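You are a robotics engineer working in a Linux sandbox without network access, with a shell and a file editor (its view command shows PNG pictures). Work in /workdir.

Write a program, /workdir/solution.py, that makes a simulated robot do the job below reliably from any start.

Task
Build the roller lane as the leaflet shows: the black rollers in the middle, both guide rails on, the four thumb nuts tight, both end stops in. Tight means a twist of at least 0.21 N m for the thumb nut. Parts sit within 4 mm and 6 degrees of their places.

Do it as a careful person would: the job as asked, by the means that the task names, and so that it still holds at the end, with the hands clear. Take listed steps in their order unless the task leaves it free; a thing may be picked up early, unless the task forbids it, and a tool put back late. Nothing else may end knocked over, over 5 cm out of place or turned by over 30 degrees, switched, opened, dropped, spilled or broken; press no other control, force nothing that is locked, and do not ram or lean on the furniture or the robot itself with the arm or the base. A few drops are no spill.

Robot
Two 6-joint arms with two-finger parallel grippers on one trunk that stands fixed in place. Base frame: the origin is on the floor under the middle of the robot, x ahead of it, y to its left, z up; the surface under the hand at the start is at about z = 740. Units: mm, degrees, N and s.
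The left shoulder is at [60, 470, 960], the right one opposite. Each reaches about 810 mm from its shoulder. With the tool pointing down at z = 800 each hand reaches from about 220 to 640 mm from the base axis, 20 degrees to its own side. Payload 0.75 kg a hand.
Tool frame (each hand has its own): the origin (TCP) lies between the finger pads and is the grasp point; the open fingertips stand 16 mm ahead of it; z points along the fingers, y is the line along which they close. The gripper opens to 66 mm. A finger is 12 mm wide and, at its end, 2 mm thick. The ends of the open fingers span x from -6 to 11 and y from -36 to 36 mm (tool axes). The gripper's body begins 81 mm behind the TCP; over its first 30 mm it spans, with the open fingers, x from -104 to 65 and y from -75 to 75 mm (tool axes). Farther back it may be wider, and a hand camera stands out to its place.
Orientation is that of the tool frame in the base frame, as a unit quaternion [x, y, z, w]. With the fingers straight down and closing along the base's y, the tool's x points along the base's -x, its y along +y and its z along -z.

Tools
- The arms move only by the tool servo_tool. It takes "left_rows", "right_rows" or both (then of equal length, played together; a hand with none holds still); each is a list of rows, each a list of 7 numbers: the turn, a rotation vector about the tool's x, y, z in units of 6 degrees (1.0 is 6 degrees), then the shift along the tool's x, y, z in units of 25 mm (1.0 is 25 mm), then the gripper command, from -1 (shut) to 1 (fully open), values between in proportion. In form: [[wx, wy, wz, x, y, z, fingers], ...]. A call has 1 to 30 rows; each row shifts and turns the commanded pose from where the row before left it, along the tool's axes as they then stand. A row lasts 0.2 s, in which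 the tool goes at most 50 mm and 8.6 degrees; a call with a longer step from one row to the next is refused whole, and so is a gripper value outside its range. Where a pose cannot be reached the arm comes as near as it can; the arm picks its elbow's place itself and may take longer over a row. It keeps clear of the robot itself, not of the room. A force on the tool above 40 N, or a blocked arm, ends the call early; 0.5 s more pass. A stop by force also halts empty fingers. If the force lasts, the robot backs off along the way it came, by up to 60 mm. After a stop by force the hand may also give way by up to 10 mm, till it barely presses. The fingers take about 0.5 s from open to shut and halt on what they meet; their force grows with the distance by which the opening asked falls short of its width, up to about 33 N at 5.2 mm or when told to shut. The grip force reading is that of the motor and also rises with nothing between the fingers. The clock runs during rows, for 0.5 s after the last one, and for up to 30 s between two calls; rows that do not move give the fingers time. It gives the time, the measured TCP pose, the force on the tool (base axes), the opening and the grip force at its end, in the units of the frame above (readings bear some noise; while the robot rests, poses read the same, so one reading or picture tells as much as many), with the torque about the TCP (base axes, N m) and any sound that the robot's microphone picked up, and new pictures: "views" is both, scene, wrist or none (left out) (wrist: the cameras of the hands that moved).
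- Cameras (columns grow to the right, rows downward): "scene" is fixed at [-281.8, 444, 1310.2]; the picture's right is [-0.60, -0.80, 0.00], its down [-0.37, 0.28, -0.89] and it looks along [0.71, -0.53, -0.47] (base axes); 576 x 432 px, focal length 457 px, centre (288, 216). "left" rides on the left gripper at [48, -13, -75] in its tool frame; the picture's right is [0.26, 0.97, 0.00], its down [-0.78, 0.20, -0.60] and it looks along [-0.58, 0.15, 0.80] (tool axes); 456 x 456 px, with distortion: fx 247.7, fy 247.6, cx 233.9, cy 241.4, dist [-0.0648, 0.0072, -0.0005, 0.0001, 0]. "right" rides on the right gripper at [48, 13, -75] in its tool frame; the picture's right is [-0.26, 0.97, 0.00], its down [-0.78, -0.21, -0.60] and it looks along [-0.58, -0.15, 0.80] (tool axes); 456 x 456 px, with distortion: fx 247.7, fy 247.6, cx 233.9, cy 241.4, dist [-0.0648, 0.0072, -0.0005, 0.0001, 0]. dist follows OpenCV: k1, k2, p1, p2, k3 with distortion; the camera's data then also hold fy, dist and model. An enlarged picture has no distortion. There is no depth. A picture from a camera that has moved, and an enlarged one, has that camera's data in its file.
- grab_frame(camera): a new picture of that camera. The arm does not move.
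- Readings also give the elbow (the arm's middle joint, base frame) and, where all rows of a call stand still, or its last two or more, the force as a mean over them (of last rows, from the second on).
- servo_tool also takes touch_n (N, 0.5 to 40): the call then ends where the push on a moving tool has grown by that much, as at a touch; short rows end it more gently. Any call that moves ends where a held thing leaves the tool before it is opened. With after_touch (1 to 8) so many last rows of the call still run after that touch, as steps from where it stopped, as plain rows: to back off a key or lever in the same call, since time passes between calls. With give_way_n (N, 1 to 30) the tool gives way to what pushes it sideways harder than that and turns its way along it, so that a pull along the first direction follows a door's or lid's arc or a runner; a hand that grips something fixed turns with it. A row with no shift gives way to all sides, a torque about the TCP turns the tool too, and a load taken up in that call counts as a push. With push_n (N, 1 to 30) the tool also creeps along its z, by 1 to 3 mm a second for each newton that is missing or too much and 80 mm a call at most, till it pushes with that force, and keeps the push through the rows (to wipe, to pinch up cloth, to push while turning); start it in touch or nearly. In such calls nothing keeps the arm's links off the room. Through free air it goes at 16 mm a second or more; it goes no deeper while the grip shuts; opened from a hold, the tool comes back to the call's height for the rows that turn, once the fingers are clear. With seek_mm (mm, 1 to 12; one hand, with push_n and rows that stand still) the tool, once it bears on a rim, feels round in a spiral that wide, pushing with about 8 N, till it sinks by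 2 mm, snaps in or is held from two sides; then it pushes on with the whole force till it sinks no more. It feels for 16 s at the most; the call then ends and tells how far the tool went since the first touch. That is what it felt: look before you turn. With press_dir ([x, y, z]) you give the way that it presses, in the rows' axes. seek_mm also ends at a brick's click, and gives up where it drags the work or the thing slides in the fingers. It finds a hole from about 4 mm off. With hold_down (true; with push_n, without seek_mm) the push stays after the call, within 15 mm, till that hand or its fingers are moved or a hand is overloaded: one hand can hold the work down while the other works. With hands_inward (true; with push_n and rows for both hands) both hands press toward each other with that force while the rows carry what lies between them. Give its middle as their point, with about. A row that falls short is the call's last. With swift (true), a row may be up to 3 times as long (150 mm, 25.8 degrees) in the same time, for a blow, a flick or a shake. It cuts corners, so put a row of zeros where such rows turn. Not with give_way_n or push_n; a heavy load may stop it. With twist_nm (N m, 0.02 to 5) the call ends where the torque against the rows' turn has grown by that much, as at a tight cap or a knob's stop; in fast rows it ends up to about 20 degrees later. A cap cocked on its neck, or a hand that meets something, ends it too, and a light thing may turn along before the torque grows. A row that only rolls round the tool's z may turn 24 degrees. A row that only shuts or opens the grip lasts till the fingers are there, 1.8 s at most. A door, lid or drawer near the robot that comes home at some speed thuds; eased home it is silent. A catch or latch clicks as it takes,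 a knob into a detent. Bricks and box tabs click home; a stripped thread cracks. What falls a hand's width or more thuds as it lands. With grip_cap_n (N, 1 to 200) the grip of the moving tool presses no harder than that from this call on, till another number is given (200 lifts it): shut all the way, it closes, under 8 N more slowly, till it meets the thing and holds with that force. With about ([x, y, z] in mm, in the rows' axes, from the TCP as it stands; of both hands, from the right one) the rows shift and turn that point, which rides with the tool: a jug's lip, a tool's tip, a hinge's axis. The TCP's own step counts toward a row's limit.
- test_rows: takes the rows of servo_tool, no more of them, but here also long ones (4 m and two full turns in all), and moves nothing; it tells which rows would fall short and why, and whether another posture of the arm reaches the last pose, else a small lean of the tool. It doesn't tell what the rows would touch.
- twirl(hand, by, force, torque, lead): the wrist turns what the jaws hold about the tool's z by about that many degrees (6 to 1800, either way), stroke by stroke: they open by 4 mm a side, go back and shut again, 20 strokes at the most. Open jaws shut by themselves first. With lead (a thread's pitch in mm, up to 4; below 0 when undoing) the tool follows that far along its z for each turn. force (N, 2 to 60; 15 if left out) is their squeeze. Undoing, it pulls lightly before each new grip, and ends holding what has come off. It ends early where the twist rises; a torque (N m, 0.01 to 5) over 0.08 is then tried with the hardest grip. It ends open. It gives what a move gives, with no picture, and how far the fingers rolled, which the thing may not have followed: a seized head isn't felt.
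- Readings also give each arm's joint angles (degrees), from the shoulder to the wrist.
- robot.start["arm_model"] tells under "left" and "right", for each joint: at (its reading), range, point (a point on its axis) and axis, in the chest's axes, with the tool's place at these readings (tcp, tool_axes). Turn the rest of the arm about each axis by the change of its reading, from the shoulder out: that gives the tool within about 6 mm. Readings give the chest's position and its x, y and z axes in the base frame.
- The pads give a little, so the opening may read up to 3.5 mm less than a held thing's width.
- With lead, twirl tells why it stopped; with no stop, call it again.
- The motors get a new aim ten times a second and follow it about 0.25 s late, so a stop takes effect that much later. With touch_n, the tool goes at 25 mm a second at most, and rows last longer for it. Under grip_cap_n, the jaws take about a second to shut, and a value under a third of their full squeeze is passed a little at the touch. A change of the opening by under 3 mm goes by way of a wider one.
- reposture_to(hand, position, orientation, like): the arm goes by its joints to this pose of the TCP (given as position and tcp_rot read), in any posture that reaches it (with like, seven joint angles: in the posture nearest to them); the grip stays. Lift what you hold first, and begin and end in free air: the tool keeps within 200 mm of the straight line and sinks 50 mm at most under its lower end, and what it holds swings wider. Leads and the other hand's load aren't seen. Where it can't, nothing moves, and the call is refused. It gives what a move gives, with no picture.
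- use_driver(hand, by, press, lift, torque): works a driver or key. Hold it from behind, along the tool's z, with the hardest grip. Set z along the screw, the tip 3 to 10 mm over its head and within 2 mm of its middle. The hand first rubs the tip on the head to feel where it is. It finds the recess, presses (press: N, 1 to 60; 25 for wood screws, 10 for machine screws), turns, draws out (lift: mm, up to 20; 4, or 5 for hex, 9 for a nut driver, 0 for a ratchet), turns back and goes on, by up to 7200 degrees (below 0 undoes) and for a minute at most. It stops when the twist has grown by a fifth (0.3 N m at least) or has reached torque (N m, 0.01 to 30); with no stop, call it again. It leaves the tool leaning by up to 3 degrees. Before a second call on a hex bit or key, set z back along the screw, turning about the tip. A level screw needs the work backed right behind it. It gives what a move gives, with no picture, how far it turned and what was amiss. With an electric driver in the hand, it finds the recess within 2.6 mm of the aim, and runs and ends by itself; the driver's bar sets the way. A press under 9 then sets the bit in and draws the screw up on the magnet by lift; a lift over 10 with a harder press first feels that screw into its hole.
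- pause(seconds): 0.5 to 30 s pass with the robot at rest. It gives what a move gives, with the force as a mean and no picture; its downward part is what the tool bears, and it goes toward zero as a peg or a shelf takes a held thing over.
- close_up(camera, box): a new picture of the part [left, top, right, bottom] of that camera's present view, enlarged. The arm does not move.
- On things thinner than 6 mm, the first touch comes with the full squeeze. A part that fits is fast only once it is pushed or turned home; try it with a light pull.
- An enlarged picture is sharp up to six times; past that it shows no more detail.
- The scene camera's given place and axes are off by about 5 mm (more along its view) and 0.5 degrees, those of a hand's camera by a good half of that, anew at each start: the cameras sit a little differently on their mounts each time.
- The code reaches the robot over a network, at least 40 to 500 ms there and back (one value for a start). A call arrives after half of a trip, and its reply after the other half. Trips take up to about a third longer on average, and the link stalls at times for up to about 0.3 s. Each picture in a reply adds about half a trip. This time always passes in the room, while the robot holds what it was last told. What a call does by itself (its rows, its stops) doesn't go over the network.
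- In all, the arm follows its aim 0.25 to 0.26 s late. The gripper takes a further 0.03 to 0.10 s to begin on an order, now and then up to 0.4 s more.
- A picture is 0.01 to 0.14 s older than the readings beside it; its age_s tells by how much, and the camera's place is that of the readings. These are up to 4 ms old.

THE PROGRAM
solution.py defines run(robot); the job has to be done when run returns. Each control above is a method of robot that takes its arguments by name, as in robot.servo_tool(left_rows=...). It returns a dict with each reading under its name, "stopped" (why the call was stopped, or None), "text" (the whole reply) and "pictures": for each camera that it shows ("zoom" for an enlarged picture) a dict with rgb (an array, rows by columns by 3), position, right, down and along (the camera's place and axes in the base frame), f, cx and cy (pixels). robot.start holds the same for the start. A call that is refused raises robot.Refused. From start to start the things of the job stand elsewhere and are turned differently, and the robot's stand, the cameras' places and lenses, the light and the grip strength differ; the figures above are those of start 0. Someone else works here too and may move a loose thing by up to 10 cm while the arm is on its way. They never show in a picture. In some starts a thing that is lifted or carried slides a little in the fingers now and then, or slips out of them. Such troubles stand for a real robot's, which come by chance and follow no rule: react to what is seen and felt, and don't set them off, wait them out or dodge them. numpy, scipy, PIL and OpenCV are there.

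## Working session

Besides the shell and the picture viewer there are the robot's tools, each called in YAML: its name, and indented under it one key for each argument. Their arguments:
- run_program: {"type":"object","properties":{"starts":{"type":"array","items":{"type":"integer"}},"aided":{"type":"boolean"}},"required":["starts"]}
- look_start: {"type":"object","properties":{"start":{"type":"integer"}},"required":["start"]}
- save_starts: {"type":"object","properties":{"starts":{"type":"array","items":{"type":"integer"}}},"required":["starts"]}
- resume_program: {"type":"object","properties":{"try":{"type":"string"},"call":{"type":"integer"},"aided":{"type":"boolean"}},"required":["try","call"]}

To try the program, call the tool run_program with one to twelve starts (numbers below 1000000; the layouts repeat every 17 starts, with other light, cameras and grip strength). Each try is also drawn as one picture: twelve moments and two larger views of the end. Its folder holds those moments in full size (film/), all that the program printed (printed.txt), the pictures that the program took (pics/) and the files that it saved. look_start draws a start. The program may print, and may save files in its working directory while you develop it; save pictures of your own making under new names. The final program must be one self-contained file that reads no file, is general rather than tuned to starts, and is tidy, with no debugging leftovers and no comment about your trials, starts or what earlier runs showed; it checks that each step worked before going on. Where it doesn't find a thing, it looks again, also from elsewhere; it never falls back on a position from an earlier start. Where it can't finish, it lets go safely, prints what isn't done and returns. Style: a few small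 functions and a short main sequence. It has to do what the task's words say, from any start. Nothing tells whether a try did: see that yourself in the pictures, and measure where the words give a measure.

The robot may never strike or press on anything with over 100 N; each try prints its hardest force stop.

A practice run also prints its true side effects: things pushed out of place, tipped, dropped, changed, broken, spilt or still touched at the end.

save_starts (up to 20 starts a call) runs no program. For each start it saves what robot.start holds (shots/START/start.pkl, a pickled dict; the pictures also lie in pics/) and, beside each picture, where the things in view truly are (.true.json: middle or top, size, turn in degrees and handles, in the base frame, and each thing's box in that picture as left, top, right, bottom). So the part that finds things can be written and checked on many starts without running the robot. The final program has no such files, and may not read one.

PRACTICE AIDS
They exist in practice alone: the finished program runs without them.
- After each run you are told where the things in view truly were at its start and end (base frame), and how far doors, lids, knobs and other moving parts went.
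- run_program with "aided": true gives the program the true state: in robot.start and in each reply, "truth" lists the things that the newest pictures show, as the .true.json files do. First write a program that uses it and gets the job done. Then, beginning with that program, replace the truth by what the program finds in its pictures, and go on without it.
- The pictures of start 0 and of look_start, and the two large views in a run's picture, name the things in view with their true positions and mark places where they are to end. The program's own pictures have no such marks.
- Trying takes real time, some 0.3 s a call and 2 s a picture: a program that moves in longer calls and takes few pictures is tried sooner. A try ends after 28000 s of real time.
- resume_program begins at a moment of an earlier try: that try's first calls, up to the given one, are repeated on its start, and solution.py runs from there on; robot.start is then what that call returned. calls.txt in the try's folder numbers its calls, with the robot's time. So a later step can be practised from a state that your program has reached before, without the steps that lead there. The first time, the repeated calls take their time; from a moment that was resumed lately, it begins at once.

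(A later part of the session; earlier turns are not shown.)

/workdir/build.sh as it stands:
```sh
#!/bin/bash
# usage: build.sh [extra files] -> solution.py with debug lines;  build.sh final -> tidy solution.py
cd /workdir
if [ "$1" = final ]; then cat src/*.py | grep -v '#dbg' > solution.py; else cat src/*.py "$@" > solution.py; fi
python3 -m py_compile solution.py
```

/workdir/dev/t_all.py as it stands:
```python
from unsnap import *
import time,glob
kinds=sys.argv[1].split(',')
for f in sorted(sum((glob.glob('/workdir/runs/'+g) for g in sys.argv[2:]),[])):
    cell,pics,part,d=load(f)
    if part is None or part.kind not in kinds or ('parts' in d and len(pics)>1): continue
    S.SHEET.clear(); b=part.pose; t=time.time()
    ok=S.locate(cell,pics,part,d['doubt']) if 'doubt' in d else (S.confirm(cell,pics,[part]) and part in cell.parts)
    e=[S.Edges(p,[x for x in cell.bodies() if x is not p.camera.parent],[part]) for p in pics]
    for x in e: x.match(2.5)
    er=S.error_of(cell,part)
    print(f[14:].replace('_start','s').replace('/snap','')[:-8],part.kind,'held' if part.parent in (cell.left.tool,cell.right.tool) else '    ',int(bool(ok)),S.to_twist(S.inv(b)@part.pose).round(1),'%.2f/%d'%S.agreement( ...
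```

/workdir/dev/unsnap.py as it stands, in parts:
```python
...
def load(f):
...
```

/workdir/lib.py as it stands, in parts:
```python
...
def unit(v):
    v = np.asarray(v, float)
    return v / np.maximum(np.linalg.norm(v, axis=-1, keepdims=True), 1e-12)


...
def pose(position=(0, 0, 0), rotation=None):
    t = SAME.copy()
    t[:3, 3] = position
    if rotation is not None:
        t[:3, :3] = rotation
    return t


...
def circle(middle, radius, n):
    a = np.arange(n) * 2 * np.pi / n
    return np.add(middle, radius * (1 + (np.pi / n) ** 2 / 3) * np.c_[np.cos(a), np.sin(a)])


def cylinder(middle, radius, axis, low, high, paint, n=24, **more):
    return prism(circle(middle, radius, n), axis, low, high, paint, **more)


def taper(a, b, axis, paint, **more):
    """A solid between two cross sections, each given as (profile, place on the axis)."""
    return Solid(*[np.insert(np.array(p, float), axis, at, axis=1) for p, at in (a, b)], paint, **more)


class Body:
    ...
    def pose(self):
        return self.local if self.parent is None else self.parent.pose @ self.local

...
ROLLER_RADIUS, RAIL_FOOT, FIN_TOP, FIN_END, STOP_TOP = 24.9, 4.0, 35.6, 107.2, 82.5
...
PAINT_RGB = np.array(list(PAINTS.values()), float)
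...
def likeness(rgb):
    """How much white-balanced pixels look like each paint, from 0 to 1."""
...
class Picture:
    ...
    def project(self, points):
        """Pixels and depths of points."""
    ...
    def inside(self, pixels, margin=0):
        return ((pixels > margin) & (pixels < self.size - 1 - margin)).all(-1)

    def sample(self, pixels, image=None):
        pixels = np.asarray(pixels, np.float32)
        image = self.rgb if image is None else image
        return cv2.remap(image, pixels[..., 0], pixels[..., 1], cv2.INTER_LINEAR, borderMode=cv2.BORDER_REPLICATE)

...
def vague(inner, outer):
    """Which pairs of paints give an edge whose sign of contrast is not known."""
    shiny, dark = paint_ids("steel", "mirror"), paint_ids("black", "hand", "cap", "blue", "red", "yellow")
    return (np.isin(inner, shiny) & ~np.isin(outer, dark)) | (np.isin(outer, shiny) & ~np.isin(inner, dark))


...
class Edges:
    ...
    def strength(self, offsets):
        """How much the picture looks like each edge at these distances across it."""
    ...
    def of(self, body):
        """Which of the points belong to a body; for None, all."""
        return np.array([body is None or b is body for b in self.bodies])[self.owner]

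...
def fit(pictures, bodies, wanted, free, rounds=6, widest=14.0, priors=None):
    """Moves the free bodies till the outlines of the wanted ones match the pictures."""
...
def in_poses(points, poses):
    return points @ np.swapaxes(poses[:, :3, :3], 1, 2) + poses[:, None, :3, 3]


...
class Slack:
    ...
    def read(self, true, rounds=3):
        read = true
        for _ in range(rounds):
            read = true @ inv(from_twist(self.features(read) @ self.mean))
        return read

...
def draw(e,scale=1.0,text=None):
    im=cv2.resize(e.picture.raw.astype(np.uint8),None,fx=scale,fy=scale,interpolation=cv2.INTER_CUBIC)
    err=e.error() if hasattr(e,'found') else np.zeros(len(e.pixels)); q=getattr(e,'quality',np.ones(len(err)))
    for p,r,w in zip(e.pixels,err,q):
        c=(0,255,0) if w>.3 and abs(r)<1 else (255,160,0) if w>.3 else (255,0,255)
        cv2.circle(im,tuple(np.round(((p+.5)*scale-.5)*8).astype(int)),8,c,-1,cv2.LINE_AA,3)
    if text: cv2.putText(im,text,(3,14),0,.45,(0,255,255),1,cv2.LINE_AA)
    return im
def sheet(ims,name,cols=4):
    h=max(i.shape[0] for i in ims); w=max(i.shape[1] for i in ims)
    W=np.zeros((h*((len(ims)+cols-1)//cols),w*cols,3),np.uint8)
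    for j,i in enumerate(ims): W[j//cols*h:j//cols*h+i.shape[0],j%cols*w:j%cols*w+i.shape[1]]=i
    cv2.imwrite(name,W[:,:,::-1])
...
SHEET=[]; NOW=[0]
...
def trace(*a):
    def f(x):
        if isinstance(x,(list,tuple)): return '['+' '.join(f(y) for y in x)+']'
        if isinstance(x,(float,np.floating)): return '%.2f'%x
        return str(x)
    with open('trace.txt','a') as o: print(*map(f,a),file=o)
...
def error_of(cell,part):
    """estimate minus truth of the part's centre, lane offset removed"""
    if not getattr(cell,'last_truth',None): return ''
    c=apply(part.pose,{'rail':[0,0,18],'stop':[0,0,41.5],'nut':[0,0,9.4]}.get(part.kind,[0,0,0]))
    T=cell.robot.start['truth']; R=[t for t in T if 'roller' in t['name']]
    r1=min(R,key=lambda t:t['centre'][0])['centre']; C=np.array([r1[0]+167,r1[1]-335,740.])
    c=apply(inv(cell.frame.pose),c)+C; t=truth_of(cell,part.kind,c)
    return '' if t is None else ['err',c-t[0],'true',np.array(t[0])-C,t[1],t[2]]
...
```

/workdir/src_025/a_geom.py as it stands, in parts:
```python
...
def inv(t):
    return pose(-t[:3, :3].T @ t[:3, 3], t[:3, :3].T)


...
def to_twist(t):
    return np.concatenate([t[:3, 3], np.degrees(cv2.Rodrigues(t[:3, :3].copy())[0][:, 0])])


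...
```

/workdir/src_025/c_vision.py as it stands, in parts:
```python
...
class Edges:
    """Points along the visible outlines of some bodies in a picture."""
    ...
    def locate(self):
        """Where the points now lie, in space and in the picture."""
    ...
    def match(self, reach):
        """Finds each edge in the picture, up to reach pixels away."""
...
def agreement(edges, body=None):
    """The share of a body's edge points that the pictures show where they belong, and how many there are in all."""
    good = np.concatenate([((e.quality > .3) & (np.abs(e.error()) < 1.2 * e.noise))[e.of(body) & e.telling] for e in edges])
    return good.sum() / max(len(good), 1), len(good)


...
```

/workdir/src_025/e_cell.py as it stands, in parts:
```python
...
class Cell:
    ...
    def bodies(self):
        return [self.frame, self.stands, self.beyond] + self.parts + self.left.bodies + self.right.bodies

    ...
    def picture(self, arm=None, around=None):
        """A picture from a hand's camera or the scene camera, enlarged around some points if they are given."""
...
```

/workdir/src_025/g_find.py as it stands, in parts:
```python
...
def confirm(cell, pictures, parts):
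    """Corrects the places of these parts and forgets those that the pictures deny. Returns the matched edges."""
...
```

```bash
cd /workdir && cat > /tmp/a.py <<'E'
import glob,re
for f in sorted(glob.glob('runs/025_*/trace.txt')):
    out=[];cur=[]
    for l in open(f):
        if l.startswith('WRENCH'):
            if cur: out.append(cur)
            cur=[l.split()[1][0]+l.split()[3]]
        m=re.match(r'\s+stroke h (\S+) len (\d+) op (\S+) twist (\S+)',l)
        if m: cur.append((float(m[1]),int(m[2]),float(m[4])))
        if l.startswith('HEIGHT'): cur.append('H'+l.split()[1])
    if cur: out.append(cur)
    print(f)
    for c in out:
        s=[x for x in c if isinstance(x,tuple)]
        hi=[x[2] for x in s if x[0]>2.5]
        print('  ',[x for x in c if isinstance(x,str)],'max above 2.5: %.2f'%max(hi or [0]),' '.join('%.1f:%.2f'%(x[0],x[2]) for x in s if x[0]<=2.5))
E
python3 /tmp/a.py
```

```text
runs/025_start102/trace.txt
   ['r130', 'H7.59', 'H0.11'] max above 2.5: 0.12 2.2:0.08 1.7:0.12 1.3:0.02 0.8:0.12 0.4:0.06 0.2:0.19 0.1:0.17 -0.1:0.22 -0.2:0.19 -0.4:0.02 -0.4:0.39 -0.4:0.32
   ['r130', 'H6.84', 'H-0.86'] max above 2.5: 0.12 2.3:0.03 1.9:-0.01 1.4:0.07 1.0:0.07 0.5:0.07 0.4:0.06 0.2:0.09 0.1:0.02 -0.1:0.04 -0.2:0.07 -0.4:0.10 -0.4:0.10 -0.4:0.09 -0.4:0.42 -0.4:0.41
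   ['l115', 'H7.94', 'H0.05'] max above 2.5: 0.14 2.4:0.11 2.0:0.13 1.6:0.09 1.2:0.07 0.8:0.18 0.4:0.22 0.2:0.29 0.1:0.32 -0.1:0.28 -0.3:0.32 -0.4:0.05 -0.4:0.40 -0.4:0.44
runs/025_start103/trace.txt
   ['r85', 'H7.36', 'H0.08'] max above 2.5: 0.20 2.3:0.15 2.1:0.10 1.8:0.08 1.5:0.12 1.2:0.18 0.9:0.14 0.6:0.12 0.4:0.11 0.3:0.12 0.1:0.26 -0.0:0.54 -0.2:0.09 -0.2:0.57 -0.2:0.47
   ['r130', 'H7.55', 'H-0.06'] max above 2.5: 0.06 2.1:0.03 1.7:0.01 1.2:0.04 0.8:0.06 0.3:0.01 0.2:0.08 0.0:0.30 -0.1:0.33 -0.3:0.36 -0.4:0.00 -0.4:0.46 -0.4:0.40
   ['l50', 'H7.70', 'H0.50'] max above 2.5: 0.15 2.5:0.08 2.3:0.12 2.1:0.13 2.0:0.08 1.8:0.09 1.6:0.06 1.5:0.11 1.3:0.11 1.1:0.05 0.9:0.10 0.8:0.10 0.6:0.08 0.4:0.45 0.3:0.06 0.3:0.42 0.3:0.46
   ['l130', 'H8.96', 'H1.54'] max above 2.5: 0.07 2.2:0.05 1.7:0.37 1.3:0.17 0.8:0.25 0.4:0.41 0.2:0.38 0.1:0.48 -0.1:0.04 -0.1:0.40 -0.1:0.50
   ['l130', 'H1.14', 'H1.28'] max above 2.5: 0.00 1.1:0.29 0.7:0.37 0.5:0.39 0.4:0.39 0.2:0.41 0.1:0.42 -0.1:0.05 -0.1:0.49 -0.1:0.44
runs/025_start104/trace.txt
   ['r130', 'H7.69', 'H0.15'] max above 2.5: 0.10 2.3:0.05 1.8:0.07 1.4:0.05 0.9:0.06 0.5:0.05 0.3:0.17 0.2:0.30 0.0:0.31 -0.1:0.26 -0.3:0.34 -0.5:0.03 -0.5:0.38 -0.5:0.35
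   ['r130', 'H7.37', 'H-0.33'] max above 2.5: 0.12 2.4:0.06 2.0:0.03 1.5:0.03 1.0:0.06 0.6:0.02 0.4:0.06 0.3:0.13 0.1:0.04 -0.0:0.06 -0.2:0.39 -0.3:0.04 -0.3:0.40 -0.3:0.33
   ['l65', 'H7.35', 'H-0.25'] max above 2.5: 0.22 2.4:0.15 2.2:0.18 1.9:0.19 1.7:0.17 1.5:0.22 1.3:0.15 1.0:0.14 0.8:0.19 0.6:0.12 0.4:0.14 0.3:0.08 0.1:0.09 -0.0:0.15 -0.2:0.22 -0.3:0.09 -0.3:0.48 -0.3:0.38
   ['l130', 'H7.36', 'H-0.03'] max above 2.5: 0.07 2.4:0.04 1.9:0.02 1.5:0.03 1.0:0.06 0.6:0.07 0.4:0.08 0.3:0.09 0.1:0.11 -0.0:0.09 -0.2:0.21 -0.3:0.03 -0.3:0.36 -0.3:0.38
runs/025_start105/trace.txt
   ['r90', 'H7.71', 'H0.22'] max above 2.5: 0.13 2.4:0.08 2.1:0.15 1.8:0.12 1.5:0.15 1.1:0.09 0.8:0.07 0.5:0.10 0.4:0.30 0.2:0.27 0.1:0.32 -0.1:0.33 -0.2:0.30 -0.4:0.07 -0.4:0.52 -0.4:0.57
   ['r130', 'H7.43', 'H-0.03'] max above 2.5: 0.08 2.5:0.02 2.0:0.02 1.6:0.06 1.1:0.03 0.7:0.07 0.5:0.06 0.3:0.06 0.2:0.02 0.0:0.11 -0.1:0.30 -0.3:0.18 -0.4:0.06 -0.4:0.46 -0.4:0.52
   ['l50', 'H7.85', 'H0.15'] max above 2.5: 0.21 2.5:0.13 2.3:0.09 2.1:0.10 2.0:0.12 1.8:0.12 1.6:0.10 1.4:0.16 1.3:0.16 1.1:0.14 0.9:0.14 0.7:0.13 0.6:0.35 0.4:0.49 0.3:0.11 0.3:0.59 0.3:0.65
   ['l130', 'H8.23', 'H0.51'] max above 2.5: 0.10 2.4:0.06 1.9:0.01 1.5:0.04 1.0:0.38 0.6:0.30 0.4:0.30 0.2:0.29 0.1:0.35 -0.1:0.42 -0.2:0.02 -0.2:0.51 -0.2:0.47
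runs/025_start107/trace.txt
   ['r130', 'H7.59', 'H0.20'] max above 2.5: 0.10 2.2:0.04 1.7:0.04 1.3:0.05 0.8:0.01 0.4:0.08 0.2:0.09 0.1:0.52 -0.1:0.05 -0.1:0.63 -0.1:0.56
   ['r130', 'H7.60', 'H-0.03'] max above 2.5: 0.10 2.2:0.07 1.7:0.03 1.3:0.01 0.8:0.05 0.4:-0.03 0.2:0.14 0.1:0.61 -0.1:0.06 -0.1:0.62 -0.1:0.49
   ['l95', 'H7.56', 'H0.18'] max above 2.5: 0.20 2.3:0.16 1.9:0.12 1.6:0.11 1.3:0.10 1.0:0.12 0.6:0.06 0.5:0.06 0.3:0.09 0.2:0.37 0.0:0.56 -0.1:0.07 -0.1:0.64 -0.1:0.61
   ['l130', 'H8.88'] max above 2.5: 0.10 2.1:0.11 1.7:0.31 1.2:0.30
   ['l130', 'H1.52', 'H1.50'] max above 2.5: 0.00 1.5:0.08 1.1:0.23 0.6:0.49 0.5:0.05 0.5:0.52 0.5:0.52
   ['l130', 'H1.50'] max above 2.5: 0.00 
   ['l130', 'H1.57', 'H1.38'] max above 2.5: 0.00 1.6:0.50 1.1:0.58 0.7:0.04 0.7:0.61 0.7:0.69
   ['l130', 'H1.51', 'H1.44'] max above 2.5: 0.00 1.5:0.56 1.1:0.55 0.6:0.05 0.6:0.66 0.6:0.62
   ['l130', 'H1.47', 'H1.49'] max above 2.5: 0.00 1.5:0.10 1.0:0.07 0.6:0.24 0.4:0.25 0.3:0.26 0.1:0.24 -0.0:0.25 -0.2:0.30 -0.4:0.03 -0.4:0.55 -0.4:0.54
   ['l130', 'H1.56', 'H0.49'] max above 2.5: 0.00 1.6:0.70 1.1:0.70 0.7:0.08 0.7:0.58 0.7:0.58
runs/025_start109/trace.txt
   ['r130', 'H7.80', 'H0.38'] max above 2.5: 0.12 2.4:0.10 1.9:0.06 1.5:0.08 1.0:0.03 0.6:0.04 0.4:0.18 0.3:0.40 0.1:0.41 -0.0:0.40 -0.2:0.40 -0.3:0.05 -0.3:0.65 -0.3:0.59
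   ['r130', 'H7.03', 'H-0.68'] max above 2.5: 0.08 2.5:-0.02 2.1:0.06 1.6:0.01 1.2:0.06 0.7:0.05 0.3:0.08 0.1:0.05 -0.0:0.01 -0.2:0.08 -0.4:0.10 -0.4:0.12 -0.4:0.55 -0.4:0.46
   ['l125', 'H8.23', 'H0.76'] max above 2.5: 0.15 2.1:0.12 1.7:0.12 1.3:0.12 0.8:0.25 0.4:0.31 0.3:0.31 0.1:0.34 -0.0:0.34 -0.2:0.37 -0.4:0.05 -0.4:0.49 -0.4:0.51
   ['l130', 'H7.85', 'H0.50'] max above 2.5: 0.10 2.4:0.06 2.0:0.02 1.5:0.08 1.1:0.05 0.6:0.02 0.5:0.21 0.3:0.50 0.2:0.06 0.2:0.47 0.2:0.62
runs/025_start110/trace.txt
runs/025_start112/trace.txt
   ['r50', 'H7.77', 'H0.38'] max above 2.5: 0.06 2.4:0.02 2.2:-0.01 2.0:-0.03 1.9:0.00 1.7:0.01 1.5:0.04 1.3:0.02 1.2:0.00 1.0:0.03 0.8:0.00 0.7:0.02 0.5:0.19 0.3:0.27 0.2:0.27 0.0:0.25 -0.1:0.29 -0.3:0.28 -0.4:0.10 -0.4:0.62 -0.4:0.61
   ['r130', 'H7.52', 'H-0.28'] max above 2.5: 0.07 2.1:0.02 1.7:0.05 1.2:0.03 0.8:0.08 0.3:0.06 0.1:0.06 -0.0:0.52 -0.2:0.04 -0.2:0.49 -0.2:0.47
   ['l115', 'H8.37', 'H0.34'] max above 2.5: 0.12 2.4:0.11 2.0:0.09 1.6:0.11 1.2:0.52 0.8:0.42 0.4:0.04 0.4:0.48 0.4:0.54
   ['l130', 'H8.08', 'H0.70'] max above 2.5: 0.13 2.2:0.06 1.8:0.09 1.3:0.08 0.9:0.55 0.4:0.04 0.4:0.45 0.4:0.48
runs/025_start114/trace.txt
   ['r130', 'H8.14'] max above 2.5: 0.00 
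   ['r130', 'H6.60'] max above 2.5: 0.00 
   ['r130', 'H6.56'] max above 2.5: 0.00 
   ['r130', 'H6.41'] max above 2.5: 0.00 
   ['r130', 'H6.33'] max above 2.5: 0.00 
   ['r130', 'H6.52'] max above 2.5: 0.00 
   ['r130', 'H6.66'] max above 2.5: 0.00 
   ['r130', 'H6.60'] max above 2.5: 0.00 
runs/025_start115/trace.txt
   ['r50', 'H7.61', 'H0.05'] max above 2.5: 0.14 2.4:0.08 2.2:0.10 2.1:0.11 1.9:0.11 1.7:0.10 1.5:0.09 1.4:0.07 1.2:0.08 1.0:0.13 0.8:0.08 0.7:0.15 0.5:0.08 0.4:0.24 0.2:0.66 0.1:0.06 0.1:0.58 0.1:0.64
   ['r130', 'H7.50', 'H-0.06'] max above 2.5: 0.09 2.5:0.03 2.1:0.02 1.6:0.05 1.2:0.04 0.7:0.02 0.3:0.03 0.1:0.06 -0.0:0.22 -0.2:0.38 -0.3:0.11 -0.3:0.41 -0.3:0.45
   ['l90', 'H8.03', 'H0.40'] max above 2.5: 0.21 2.4:0.16 2.1:0.12 1.8:0.15 1.5:0.17 1.2:0.09 0.8:0.32 0.5:0.28 0.4:0.37 0.2:0.28 0.1:0.30 -0.1:0.30 -0.2:0.30 -0.4:0.13 -0.4:0.50 -0.4:0.50
   ['l130', 'H7.64', 'H0.14'] max above 2.5: 0.09 2.2:0.02 1.8:0.02 1.3:0.02 0.9:0.10 0.4:0.07 0.3:0.31 0.1:0.14 -0.0:0.14 -0.2:0.13 -0.3:0.05 -0.3:0.41 -0.3:0.41
runs/025_start116/trace.txt
   ['r125', 'H7.65', 'H0.14'] max above 2.5: 0.17 2.4:0.15 2.0:0.13 1.6:0.11 1.1:0.11 0.7:0.15 0.3:0.57 0.1:0.06 0.1:0.46 0.1:0.46
   ['r130', 'H7.42', 'H-0.15'] max above 2.5: 0.07 2.5:0.01 2.0:0.01 1.6:-0.01 1.1:0.05 0.7:0.06 0.5:0.00 0.3:-0.01 0.2:-0.01 0.0:0.04 -0.1:0.28 -0.3:0.31 -0.4:0.04 -0.4:0.41 -0.4:0.47
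   ['l130', 'H7.77', 'H0.34'] max above 2.5: 0.08 2.4:0.06 1.9:0.00 1.4:0.10 1.0:0.05 0.5:0.07 0.4:0.12 0.2:0.42 0.1:0.05 0.1:0.44 0.1:0.43
   ['l130', 'H7.68'] max above 2.5: 0.00 
   ['l130', 'H7.15', 'H0.16'] max above 2.5: 0.12 2.2:0.05 1.7:0.01 1.3:0.04 0.8:0.03 0.4:0.04 0.2:0.34 0.1:0.36 -0.1:0.36 -0.2:0.31 -0.4:0.09 -0.4:0.37 -0.4:0.40
runs/025_start117/trace.txt
```

```bash
cd /workdir/dev && (timeout 550 python3 t_all.py black '025_start109/snap*' '025_start110/snap*' '025_start112/snap*' '025_start116/snap*' > /tmp/b1.txt &  timeout 550 python3 t_all.py black '025_start102/snap*' '025_start103/snap*' '025_start104/snap*' '025_start105/snap*' > /tmp/b2.txt; wait); cat /tmp/b1.txt /tmp/b2.txt
```

```text
025s109_0094_con black      1 [ 0.7  0.  -0.5  0.  -0.2  0. ] 0.98/149 [-0.05  0.68 -0.49] 0s
025s109_0096_con black      1 [ 0.4  0.   0.8 -0.   0.2  0. ] 0.99/179 [-0.06  1.08  0.31] 0s
025s109_0109_lo black held 1 [-0.1 -0.   0.3  0.2  0.2  0. ] 0.92/336 [-0.45  0.43  0.05] 1s
025s109_0127_lo black      1 [-0.2 -0.8  0.5  0.9  0.1  0. ] 0.93/263 [-0.81  0.4   0.5 ] 1s
025s109_0134_con black      1 [ 0.7 -0.3 -0.5 -0.  -0.1  0.1] 0.99/138 [ 0.33  0.7  -0.51] 0s
025s109_0136_con black      1 [ 0.2  0.4  0.3  0.1  0.1 -0. ] 0.96/162 [-0.1   0.86 -0.16] 0s
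025s109_0151_lo black held 1 [ 0.   0.1  0.5 -0.  -0.1  0.1] 0.96/309 [-0.18  0.54  0.17] 1s
025s109_0169_lo black      1 [ 0.3 -0.7  0.3  0.1  0.  -0.2] 0.97/241 [-0.25  0.21  0.66] 1s
025s110_0101_con black      1 [-1.  -0.1  0.1 -0.  -0.3  0. ] 0.99/139 [ 0.06 -1.04  0.11] 0s
025s110_0103_con black      1 [ 1.   0.1 -0.  -0.   0.2 -0. ] 0.98/169 [-0.04 -0.07  0.1 ] 0s
025s110_0115_lo black held 1 [ 1.8 -0.3 -1.4 -0.4  0.4  0. ] 0.68/407 [ 2.79 -0.16  0.03] 5s
025s110_0155_lo black held 1 [  0.2  -0.4  -0.3   0.4 -15.   -0.3] 0.83/395 [ 2.83 -0.15  0.56] 7s
025s110_0165_lo black held 1 [-2.7  0.6  0.5 -0.  -0.   0.1] 0.76/407 [-0.42  0.24  0.26] 4s
025s110_0186_lo black      1 [ 1.2  0.1 -0.2 -1.5 -0.1 -0. ] 0.69/340 [-0.79  0.42  0.35] 3s
025s110_0192_con black      1 [ 1.1 -0.4 -0.1  0.1 -0.1  0. ] 0.95/154 [ 0.43  1.14 -0.1 ] 0s
025s110_0196_con black      1 [ 0.3 -0.2 -0.1 -0.  -0.   0.1] 0.98/181 [ 0.63  1.41 -0.18] 0s
025s110_0209_lo black held 1 [-0.2  0.4 -0.4  0.1 -0.2  0. ] 0.78/323 [-0.15 -0.33  0.34] 0s
025s110_0228_lo black      1 [ 0.  -0.2 -0.1 -1.5  0.1  0.1] 0.87/251 [-1.    0.64  0.38] 1s
025s110_0314_con black      1 [-0.1  0.2 -0.5  0.   0.3 -0. ] 0.78/103 [ 2.97  0.56 -0.13] 0s
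025s110_0316_con black      1 [ 1.8 -0.   0.3  0.1 -0.4 -0. ] 0.48/201 [4.75 0.54 0.15] 0s
025s110_0328_lo black held 1 [-5.6  0.1  0.3  0.3 -0.4 -1. ] 0.63/479 [-0.96  0.86  0.2 ] 5s
025s110_0346_lo black      0 [0. 0. 0. 0. 0. 0.] 0.32/264 [0.  0.5 0.5] 4s
025s112_0121_con black      1 [ 1.5  0.1 -0.3  0.   0.4  0.1] 0.99/140 [-0.13  1.47 -0.34] 0s
025s112_0124_con black      1 [-0.1  0.1 -0.3  0.  -0.1  0. ] 0.99/184 [-0.23  1.37 -0.59] 0s
025s112_0138_lo black held 1 [-2.1  0.5  0.5 -2.3 -0.6 -0.3] 0.77/418 [-0.25 -1.02  0.5 ] 4s
025s112_0157_lo black      1 [ 1.  -0.6  0.1 -1.3 -0.2  0. ] 0.73/279 [-0.95 -0.86  0.94] 1s
025s112_0162_con black      1 [-0.4 -0.4 -0.7  0.  -0.3 -0. ] 0.96/150 [ 0.39 -0.38 -0.69] 0s
025s112_0164_con black      1 [ 1.5  0.3  0.1 -0.1  0.3 -0. ] 0.96/190 [ 0.07  1.13 -0.56] 0s
025s112_0177_lo black held 1 [-1.   0.2  0.3 -0.   0.1 -0. ] 0.87/302 [-0.41  0.33  0.23] 1s
025s112_0195_lo black      1 [0.7 1.6 0.2 0.4 0.1 0.1] 0.89/188 [-0.72 -1.1   0.94] 1s
025s116_0075_con black      1 [ 2.4  0.2  0.2  0.  -0.1 -0. ] 0.97/144 [-0.2   2.43  0.19] 0s
025s116_0078_con black      1 [ 0.6  0.   0.2 -0.   0.1  0.1] 0.99/196 [-0.22  3.04  0.39] 0s
025s116_0090_lo black held 1 [-0.9  0.6 -0.2  1.7 -0.  -0. ] 0.90/381 [-0.43  0.59 -0.08] 0s
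025s116_0108_lo black      1 [-0.   0.4  0.1  1.3  0.  -0. ] 0.79/217 [-0.99  0.08  0.61] 0s
025s116_0114_con black      1 [ 2.6  0.6  0.3  0.1 -0.2  0.1] 0.96/142 [-0.56  2.58  0.3 ] 0s
025s116_0117_con black      1 [ 0.7 -0.   0.3 -0.   0.3  0.1] 0.99/194 [-0.51  3.29  0.6 ] 0s
025s116_0128_lo black held 1 [-2.1 -0.8 -0.4 -0.9 -0.   0.3] 0.91/345 [ 0.17  0.55 -0.15] 1s
025s116_0147_lo black      1 [ 0.  -0.5  0.1 -0.8  0.  -0.1] 0.91/217 [-0.97 -0.02  0.61] 0s
025s102_0104_con black      1 [ 2.9  0.2 -0.3  0.   0.2 -0. ] 0.99/139 [-0.19  2.86 -0.25] 0s
025s102_0107_con black      1 [ 0.1 -0.  -0.1  0.1 -0.   0.1] 1.00/177 [-0.14  3.01 -0.33] 0s
025s102_0120_lo black held 1 [ 0.8  0.6 -0.   0.8  0.5 -0.1] 0.84/376 [ 2.92  0.27 -0.44] 1s
025s102_0149_lo black      1 [ 1.1  0.  -0.   0.2  0.2 -0.1] 0.70/287 [3.08 0.5  0.47] 1s
025s102_0155_con black      1 [ 1.2 -0.  -0.6  0.1 -0.2 -0. ] 0.96/146 [ 0.01  1.18 -0.57] 0s
025s102_0158_con black      1 [ 1.4  0.1  0.1 -0.   0.1 -0. ] 0.96/173 [-0.07  2.53 -0.5 ] 0s
025s102_0170_lo black held 1 [-0.9  0.5  0.6  0.3 -0.1  0.1] 0.87/299 [-0.63  0.47  0.15] 1s
025s102_0188_lo black      1 [ 1.2 -0.8  0.5  1.1  0.1  0.1] 0.81/253 [-0.17  0.43  0.68] 1s
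025s103_0097_con black      1 [-0.4  0.2 -0.7  0.  -0.1  0.1] 0.96/129 [-0.17 -0.42 -0.68] 0s
025s103_0100_con black      1 [ 0.8  0.   1.  -0.  -0.4 -0.1] 0.59/190 [-0.18  0.34  0.35] 0s
025s103_0112_lo black held 1 [-0.5  0.  -0.6  0.4 -0.1 -0.3] 0.66/429 [0.06 0.23 0.4 ] 4s
025s103_0116_lo black held 1 [ 0.1 -0.1  0.1 -0.   0.4 -0. ] 0.66/423 [-0.57  0.28  0.72] 5s
025s103_0131_lo black held 1 [ 1.2 -0.9 -0.8  3.1 -0.  -0.2] 0.65/418 [ 1.03 -0.13 -0.18] 4s
025s103_0148_lo black      1 [ 1.9 -0.5 -0.   3.   0.  -0.1] 0.69/276 [3.94 0.01 0.45] 1s
025s103_0155_con black      1 [-1.  -0.5 -0.4  0.  -0.3  0.1] 0.70/120 [ 0.52 -0.99 -0.37] 0s
025s103_0158_con black      1 [ 0.7  0.3 -0.1 -0.   0.1  0.1] 0.75/144 [ 0.22 -0.29 -0.46] 0s
025s103_0170_lo black held 1 [ 1.9 -0.5 -0.3 -0.4  0.1 -0.3] 0.70/347 [ 3.25 -0.56 -0.12] 4s
025s103_0207_lo black      1 [ 1.1 -0.  -0.4 -0.8  0.2  0.3] 0.75/259 [3.13 0.25 0.21] 1s
025s104_0094_con black      1 [-0.8  0.2 -0.4 -0.  -0.3 -0. ] 0.98/129 [-0.19 -0.82 -0.39] 0s
025s104_0096_con black      1 [-2.   0.1  0.1 -0.1 -0.2 -0.2] 0.80/227 [-0.27 -2.86 -0.32] 0s
025s104_0108_lo black held 1 [-4.4  0.1 -1.2 -5.1 -0.7 -0.6] 0.59/414 [ 0.02  0.18 -0.22] 3s
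025s104_0113_lo black held 1 [ 0.   0.2 -0.2 -4.   0.4  0.3] 0.60/444 [ 0.4   0.23 -0.27] 3s
025s104_0128_lo black held 1 [-0.6  0.6 -1.2 -0.1  0.4  0. ] 0.71/458 [-0.24 -0.41 -0.38] 1s
025s104_0145_lo black      1 [-0.6 -0.4 -0.1  0.9  0.   0.1] 0.79/259 [-0.57  0.08  0.38] 1s
025s104_0152_con black      1 [-1.4  0.2 -0.3 -0.  -0.9  0.6] 0.79/185 [-0.21 -1.39 -0.32] 0s
025s104_0156_con black      1 [ 0.6  0.5  0.6  0.1 -0.5  0.7] 0.67/222 [-0.74 -0.81  0.3 ] 0s
025s104_0167_lo black held 1 [-0.1  1.5 -2.3  0.5 -1.3 -0.8] 0.66/401 [ 2.27 -0.17 -0.5 ] 4s
025s104_0189_lo black      1 [ 2.7  0.2 -0.2 -9.1 -0.1  0. ] 0.65/267 [3.72 0.53 0.21] 4s
025s105_0088_con black      1 [-1.1 -0.  -0.3 -0.  -0.4 -0.1] 0.96/129 [ 0.03 -1.12 -0.35] 0s
025s105_0090_con black      1 [ 0.8  0.3  0.3 -0.   0.1 -0. ] 0.80/188 [-0.32 -0.28 -0.01] 0s
025s105_0102_lo black held 1 [-0.6 -0.1  0.3 -0.7 -0.   0.2] 0.64/430 [0.12 0.42 0.07] 3s
025s105_0106_lo black held 1 [ 0.2 -0.1 -0.1 -0.5  0.1 -0. ] 0.62/419 [-0.31  0.47  0.79] 4s
025s105_0120_lo black held 1 [ 0.3 -0.3  0.3  0.1  0.3  0. ] 0.65/350 [-0.68  0.71  0.08] 3s
025s105_0137_lo black      1 [-0.2 -0.3  0.1  1.5 -0.  -0.1] 0.73/272 [-0.21  0.17  0.51] 0s
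025s105_0143_con black      1 [-1.3 -0.5 -0.6  0.1 -0.4  0.4] 0.70/122 [ 0.45 -1.32 -0.63] 0s
025s105_0145_con black      1 [ 0.1 -0.3  0.1  0.   0.1 -0.2] 0.77/147 [ 0.8  -1.25 -0.49] 0s
025s105_0162_lo black held 1 [-4.2  0.3  0.3 -2.6 -0.3 -0.2] 0.71/267 [-0.68  0.84 -0.47] 3s
025s105_0181_lo black      1 [-0.3  0.2  0.3 -0.6 -0.1 -0. ] 0.85/234 [-1.3   0.84  0.65] 0s
```

```bash
cd /workdir/dev && cat > t_zoom.py <<'E'
from unsnap import *
ims=[]
for f in sys.argv[1:]:
    cell,pics,part,d=load('/workdir/runs/'+f); b=part.pose
    ok=S.locate(cell,pics,part,d['doubt']) if 'doubt' in d else S.confirm(cell,pics,[part])
    e=[S.Edges(p,[x for x in cell.bodies() if x is not p.camera.parent],[part]) for p in pics]
    for x in e: x.match(2.5)
    print(f,bool(ok),S.to_twist(S.inv(b)@part.pose),[np.round(S.agreement([x],part),2) for x in e],S.error_of(cell,part))
    for x in e:
        raw=x.picture.raw; x.picture.raw=(255*(raw/255)**.6)
        im=S.draw(x,1.4); ims.append(im)
S.sheet(ims,'/tmp/m.png',3)
E
python3 t_zoom.py 025_start110/snap_0115_locate.pkl 025_start102/snap_0149_locate.pkl
```

```text
025_start110/snap_0115_locate.pkl True [ 1.8  -0.35 -1.39 -0.36  0.37  0.  ] [array([  0.74, 147.  ]), array([  0.69, 140.  ]), array([  0.57, 120.  ])] ['err', array([ 2.79, -0.16,  0.03]), 'true', array([ -3., -38.,  94.]), -91.0, 90]
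025_start102/snap_0149_locate.pkl True [ 1.08  0.02 -0.02  0.21  0.23 -0.14] [array([  0.58, 129.  ]), array([ 0.7, 74. ]), array([ 0.88, 84.  ])] ['err', array([3.08, 0.5 , 0.47]), 'true', array([ -2., -38.,  54.]), -90.0, 90]
```

View /tmp/m.png

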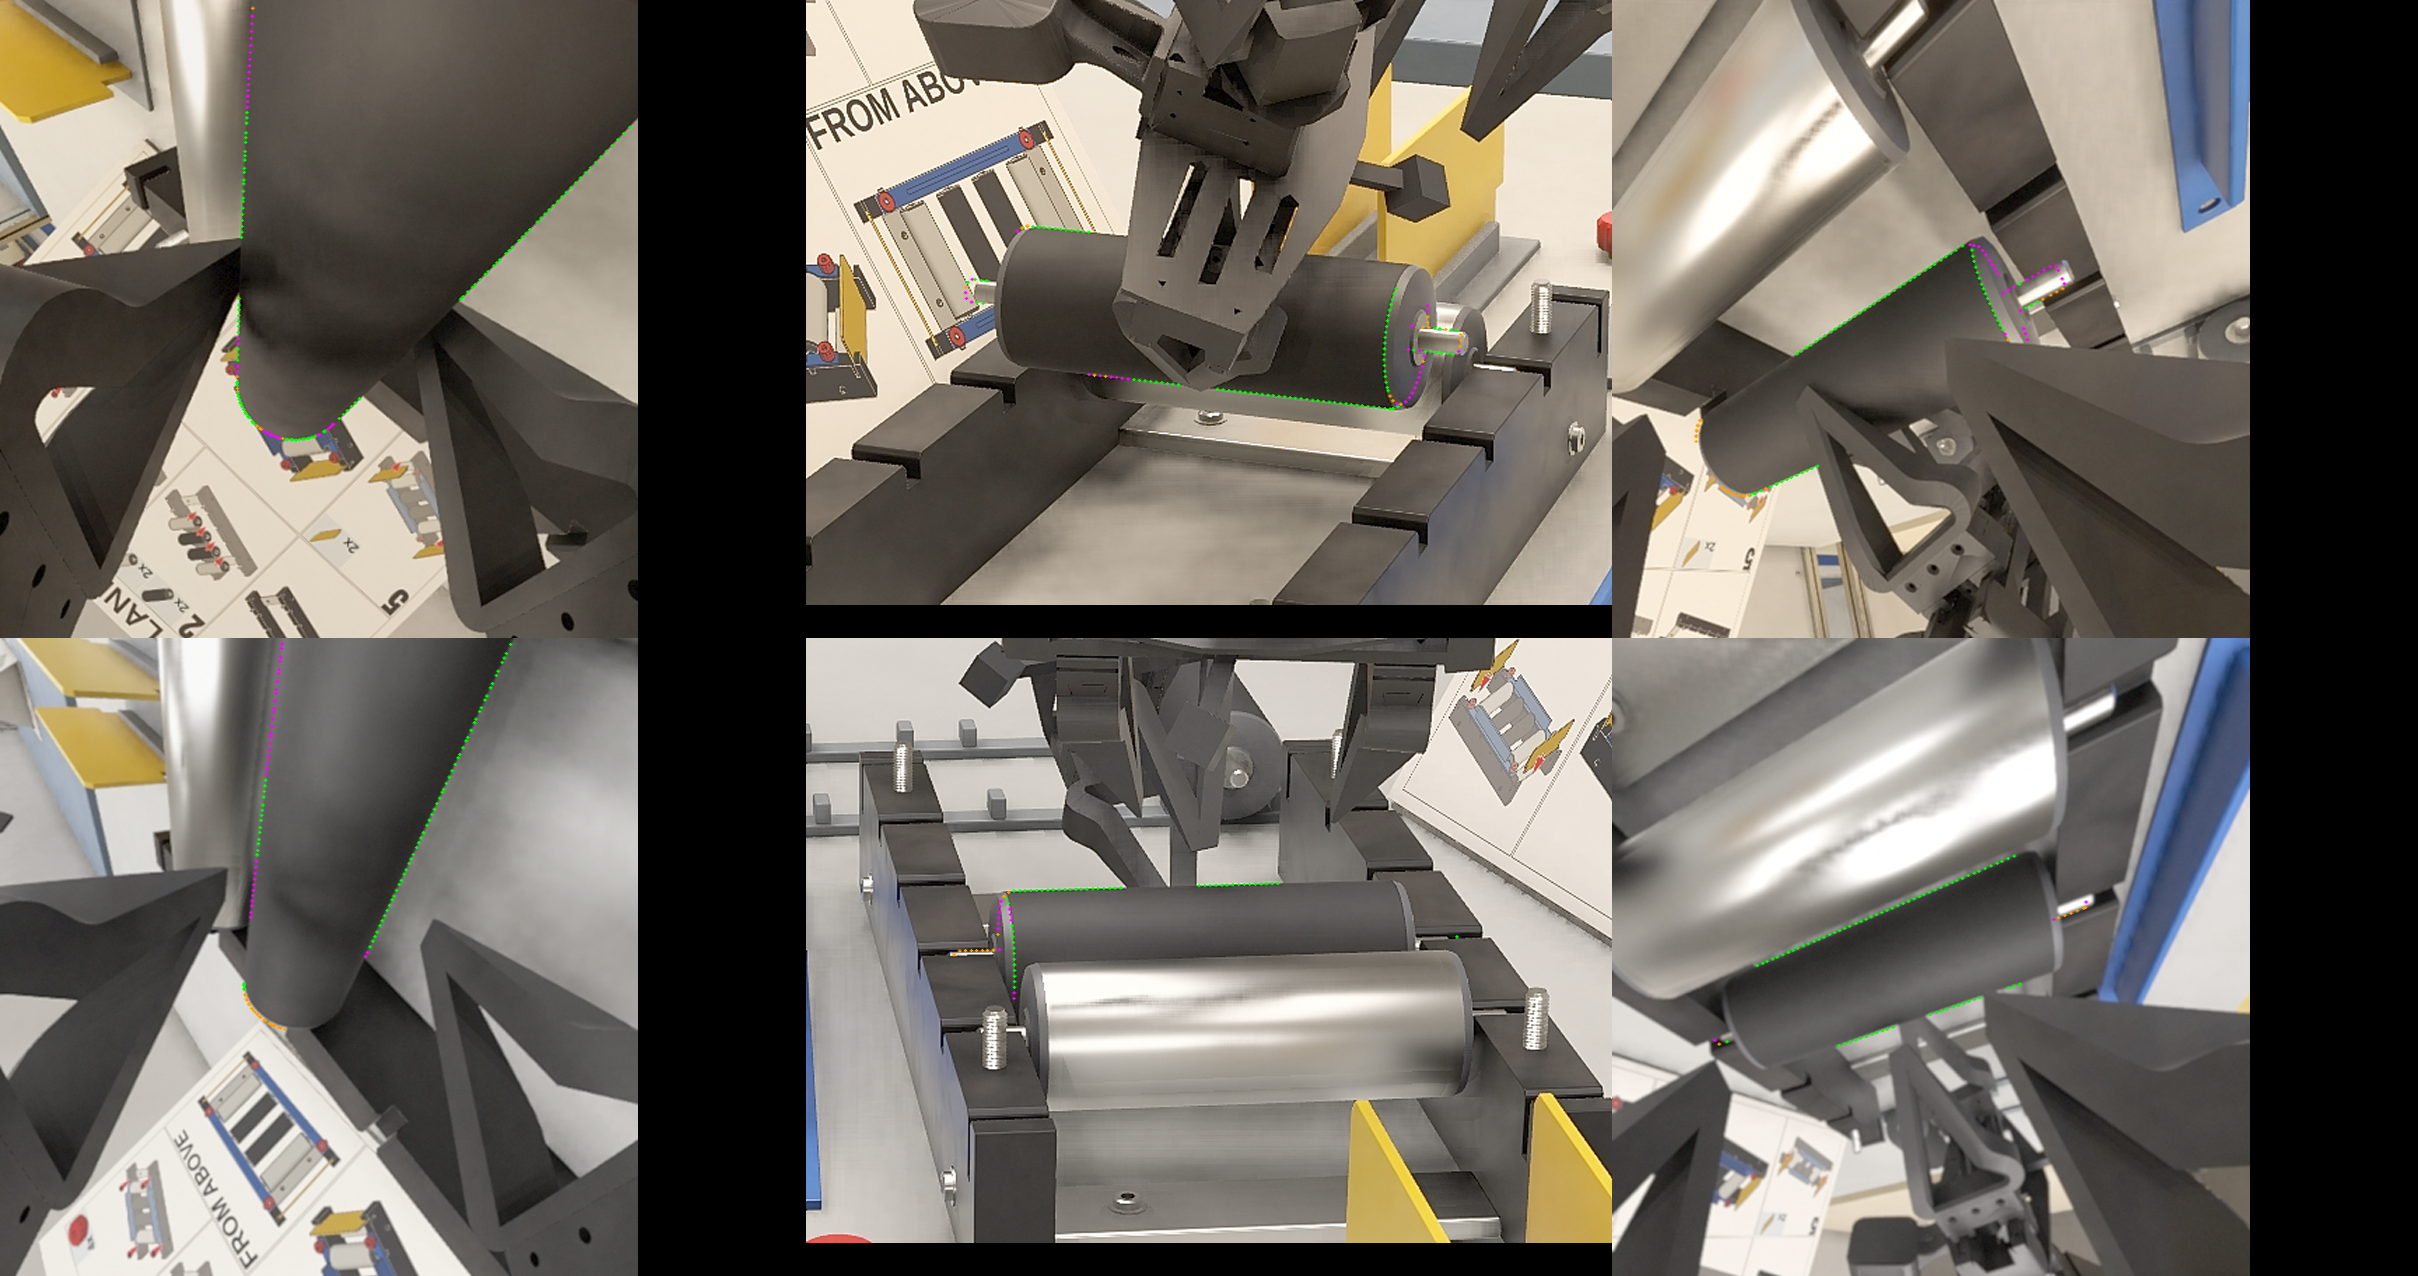

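```bash
cd /workdir && python3 - <<'E'
import sys; sys.path.insert(0,'/workdir/dev'); from ed import sub
sub('b_model', '''taper((circle((0, 0), ROLLER_RADIUS, 32), s * 70.3), (circle((0, 0), 23, 32), s * 72.6), 0, paint),
                   cylinder((0, 0), 23, 0, s * 72.6, s * 73, "cap", 32),
''','''taper((circle((0, 0), ROLLER_RADIUS, 32), s * 70.1), (circle((0, 0), 23, 32), s * 73), 0, "cap"),
''')
sub('b_model','-70.3, 70.3','-70.1, 70.1')
E
cat > dev/t_stat.py <<'E'
# summary of t_all outputs: per class error stats (errors in lane axes; along = roller axis)
import sys,re,numpy as np
for f in sys.argv[1:]:
    C={}
    for l in open(f):
        m=re.findall(r'\[([^\]]*)\]',l); w=l.split()
        key=(w[1],'held' if 'held' in l else w[0].split('_')[-1])
        ok=int(re.search(r' ([01]) \[',l)[1]); sh=float(re.search(r'\] (\d\.\d+)/',l)[1])
        C.setdefault(key,[]).append([ok,sh,*(map(float,m[1].split()) if len(m)>1 else [np.nan]*3)])
    print(f)
    for k,v in sorted(C.items()):
        v=np.array(v); e=np.linalg.norm(v[v[:,0]>0,2:],axis=1)
        print('  ',k,len(v),'ok',int(v[:,0].sum()),'share %.2f min %.2f'%(v[:,1].mean(),v[:,1].min()),'mean',np.nanmean(v[:,2:],0).round(2),'sd',np.nanstd(v[:,2:],0).round(2),'>2mm',int((e>2).sum()),'max %.1f'%np.nanmax(e))
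E
cat > dev/both.sh <<'E'
#!/bin/bash
# usage: both.sh kinds outfile  (all run-025 snaps, two processes)
cd /workdir/dev
python3 t_all.py $1 '025_start10[23457]/snap*' > /tmp/b1.txt & python3 t_all.py $1 '025_start109/snap*' '025_start11*/snap*' > /tmp/b2.txt; wait
cat /tmp/b1.txt /tmp/b2.txt > $2
E
chmod +x dev/both.sh; time dev/both.sh black,steel /tmp/r0.txt; ./build.sh dev/tools.py && cp solution.py lib.py
```

```text
real	1m56.909s
user	3m28.009s
sys	0m1.430s
```

```bash
cd /workdir && time dev/both.sh black,steel /tmp/r1.txt; python3 dev/t_stat.py /tmp/r0.txt /tmp/r1.txt
```

```text
/tmp/r0.txt
   ('black', 'con') 50 ok 50 share 0.91 min 0.48 mean [ 0.12  0.62 -0.19] sd [0.84 1.31 0.34] >2mm 11 max 4.8
   ('black', 'held') 35 ok 35 share 0.75 min 0.59 mean [0.37 0.2  0.11] sd [1.24 0.4  0.35] >2mm 6 max 3.4
   ('black', 'lo') 25 ok 24 share 0.78 min 0.32 mean [0.38 0.12 0.52] sd [1.67 0.42 0.18] >2mm 5 max 4.0
   ('steel', 'con') 56 ok 56 share 0.78 min 0.58 mean [ 0.1   0.11 -0.27] sd [0.3  1.14 0.47] >2mm 8 max 2.9
   ('steel', 'held') 40 ok 40 share 0.74 min 0.65 mean [-0.02  0.05  0.2 ] sd [0.39 0.58 0.43] >2mm 1 max 2.1
   ('steel', 'lo') 24 ok 24 share 0.83 min 0.70 mean [0.12 0.1  0.59] sd [0.45 0.46 0.19] >2mm 0 max 1.6
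/tmp/r1.txt
   ('black', 'con') 50 ok 50 share 0.92 min 0.65 mean [-0.02  0.63 -0.18] sd [0.3  1.07 0.34] >2mm 6 max 3.1
   ('black', 'held') 35 ok 35 share 0.85 min 0.76 mean [0.01 0.17 0.15] sd [0.36 0.42 0.32] >2mm 0 max 1.3
   ('black', 'lo') 25 ok 25 share 0.81 min 0.61 mean [0.06 0.12 0.55] sd [0.33 0.44 0.16] >2mm 0 max 1.6
   ('steel', 'con') 56 ok 56 share 0.79 min 0.59 mean [ 0.09  0.29 -0.33] sd [0.29 0.98 0.43] >2mm 5 max 3.2
   ('steel', 'held') 40 ok 40 share 0.80 min 0.71 mean [-0.02  0.04  0.17] sd [0.32 0.56 0.43] >2mm 0 max 1.7
   ('steel', 'lo') 24 ok 24 share 0.80 min 0.61 mean [0.04 0.07 0.6 ] sd [0.41 0.41 0.18] >2mm 0 max 1.4
real	1m17.297s
user	2m4.586s
sys	0m1.591s
```

```bash
cd /workdir && python3 - <<'E'
import sys; sys.path.insert(0,'/workdir/dev'); from ed import sub
sub('c_', '''    def strength(self, offsets):
        """How much the picture looks like each edge at these distances across it."""
        picture, gaps = self.picture, np.arange(offsets[0] - 2.5, offsets[-1] + 2.6, .5)
        line = self.pixels[:, None] + gaps[None, :, None] * self.normal[:, None]
        sideways = (self.normal[:, ::-1] * [1, -1])[:, None]
        rgb = sum(picture.sample(line + k * sideways) for k in (-1, 0, 1)) / 3
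        either = vague(self.inner, self.outer)[:, None]
        level = (rgb * unit(np.where(either, 1, PAINT_RGB[self.outer] - PAINT_RGB[self.inner]))[:, None]).sum(2)
        slope = (level[:, 7:-3] + level[:, 6:-4] - level[:, 4:-6] - level[:, 3:-7]) / 2
        slope = np.where(either, 1.5 * np.abs(slope), slope)
        like, rows = likeness(rgb), np.arange(len(rgb))
        fitting = like[self.inner, rows, :-10] * (.3 + .7 * like[self.outer, rows, 10:])
        return slope, fitting * picture.inside(line[:, 5:-5], 1)
''','''    def strength(self, pixels, offsets, which=...):
        """How much the picture looks like each edge at these distances across it from some pixels."""
        normal, inner, outer = self.normal[which], self.inner[which], self.outer[which]
        line = pixels[:, None] + np.arange(offsets[0] - 2.5, offsets[-1] + 2.6, .5)[:, None] * normal[:, None]
        sideways = (normal[:, ::-1] * [1, -1])[:, None]
        rgb = sum(self.picture.sample(line + k * sideways) for k in (-1, 0, 1)) / 3
        either = vague(inner, outer)[:, None]
        level = (rgb * unit(np.where(either, 1, PAINT_RGB[outer] - PAINT_RGB[inner]))[:, None]).sum(2)
        slope = (level[:, 7:-3] + level[:, 6:-4] - level[:, 4:-6] - level[:, 3:-7]) / 2
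        slope = np.where(either, 1.5 * np.abs(slope), slope)
        like, rows = likeness(rgb), np.arange(len(rgb))
        fitting = like[inner, rows, :-10] * (.3 + .7 * like[outer, rows, 10:])
        return slope, fitting * self.picture.inside(line[:, 5:-5], 1)
''')
sub('c_','slope, fitting = self.strength(offsets)','slope, fitting = self.strength(self.pixels, offsets)')
sub('c_','''def hunt(judge''','''def lengthwise(edges, body, reach=30):
    """How far a long body must slide along itself for its ends to lie where the pictures show them."""
    shifts = np.arange(-reach, reach + 1)
    poses, total = body.pose @ np.array([pose(s * X) for s in shifts]), np.zeros(len(shifts))
    for e in edges:
        ends = np.flatnonzero(e.of(body) & (np.abs(e.local_side[:, 0]) > .3))[:400]
        if len(ends):
            pixels = e.picture.project(in_poses(e.local[ends], poses))[0].reshape(-1, 2)
            slope, fitting = e.strength(pixels, np.array([-1, 1]), np.tile(ends, len(shifts)))
            total += (np.clip((slope - .04) / .12, 0, 1) * fitting).max(1).reshape(len(shifts), -1).sum(1)
    return shifts[total.argmax()] * (total.max() > 1.2 * total[np.abs(shifts) < 3].max() + 2)


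def hunt(judge''')
sub('e_','''        edges, covs = fit(pictures, self.bodies(), wanted, [*carriers, *parts])
''','''        edges, covs = fit(pictures, self.bodies(), wanted, [*carriers, *parts])
        shifts = [(part, lengthwise(edges, part)) for part in parts if part.kind != "nut"]
        if any(shift for _, shift in shifts):
            trace("   lengthwise", [(p.kind, s) for p, s in shifts])  #dbg
            for part, shift in shifts:
                part.local = part.local @ pose(shift * X)
            edges, covs = fit(pictures, self.bodies(), wanted, [*carriers, *parts], priors=believed + [p.local for p in parts])
''')
E
python3 - <<'E'
s=open('/workdir/dev/t_all.py').read()
s=s.replace("S.SHEET.clear(); b=part.pose;","part.local=part.local@S.pose(S.X*float(os.environ.get('SH',0))*(1 if hash(f[-14:-11].encode()[0]+f[-16:-11].encode()[3])%2 else -1)); b=part.pose;")
open('/workdir/dev/t_all.py','w').write(s)
E
./build.sh dev/tools.py && cp solution.py lib.py; time dev/both.sh black,steel,rail,stop /tmp/r2.txt; python3 dev/t_stat.py /tmp/r2.txt
```

```text
/tmp/r2.txt
   ('black', 'con') 50 ok 50 share 0.92 min 0.65 mean [-0.02  0.63 -0.18] sd [0.3  1.07 0.34] >2mm 6 max 3.1
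   ('black', 'held') 35 ok 35 share 0.85 min 0.76 mean [0.01 0.17 0.15] sd [0.36 0.42 0.32] >2mm 0 max 1.3
   ('black', 'lo') 25 ok 25 share 0.81 min 0.61 mean [0.06 0.12 0.55] sd [0.33 0.44 0.16] >2mm 0 max 1.6
   ('rail', 'con') 52 ok 52 share 0.98 min 0.48 mean [-0.74  0.24  0.35] sd [5.19 1.19 0.61] >2mm 4 max 38.2
   ('rail', 'held') 31 ok 30 share 0.82 min 0.02 mean [2.17 0.68 0.48] sd [11.12  3.01  1.89] >2mm 2 max 2.5
   ('rail', 'lo') 22 ok 22 share 0.84 min 0.73 mean [ 0.09  0.12 -0.05] sd [0.43 0.35 0.31] >2mm 0 max 1.3
   ('steel', 'con') 56 ok 56 share 0.79 min 0.63 mean [ 0.08  0.33 -0.34] sd [0.28 0.98 0.43] >2mm 5 max 3.2
   ('steel', 'held') 40 ok 40 share 0.80 min 0.71 mean [-0.02  0.04  0.17] sd [0.32 0.56 0.43] >2mm 0 max 1.7
   ('steel', 'lo') 24 ok 24 share 0.80 min 0.61 mean [0.04 0.07 0.6 ] sd [0.41 0.41 0.18] >2mm 0 max 1.4
   ('stop', 'con') 33 ok 32 share 0.88 min 0.00 mean [-0.04 -0.05  0.75] sd [0.52 0.34 1.98] >2mm 0 max 1.0
   ('stop', 'held') 34 ok 34 share 0.87 min 0.77 mean [-0.15  0.06  0.37] sd [0.34 0.6  0.81] >2mm 2 max 3.0
   ('stop', 'lo') 18 ok 18 share 0.84 min 0.73 mean [-0.09  0.18  0.64] sd [0.37 0.47 0.44] >2mm 0 max 1.8
real	2m14.288s
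user	3m37.050s
sys	0m2.583s
```

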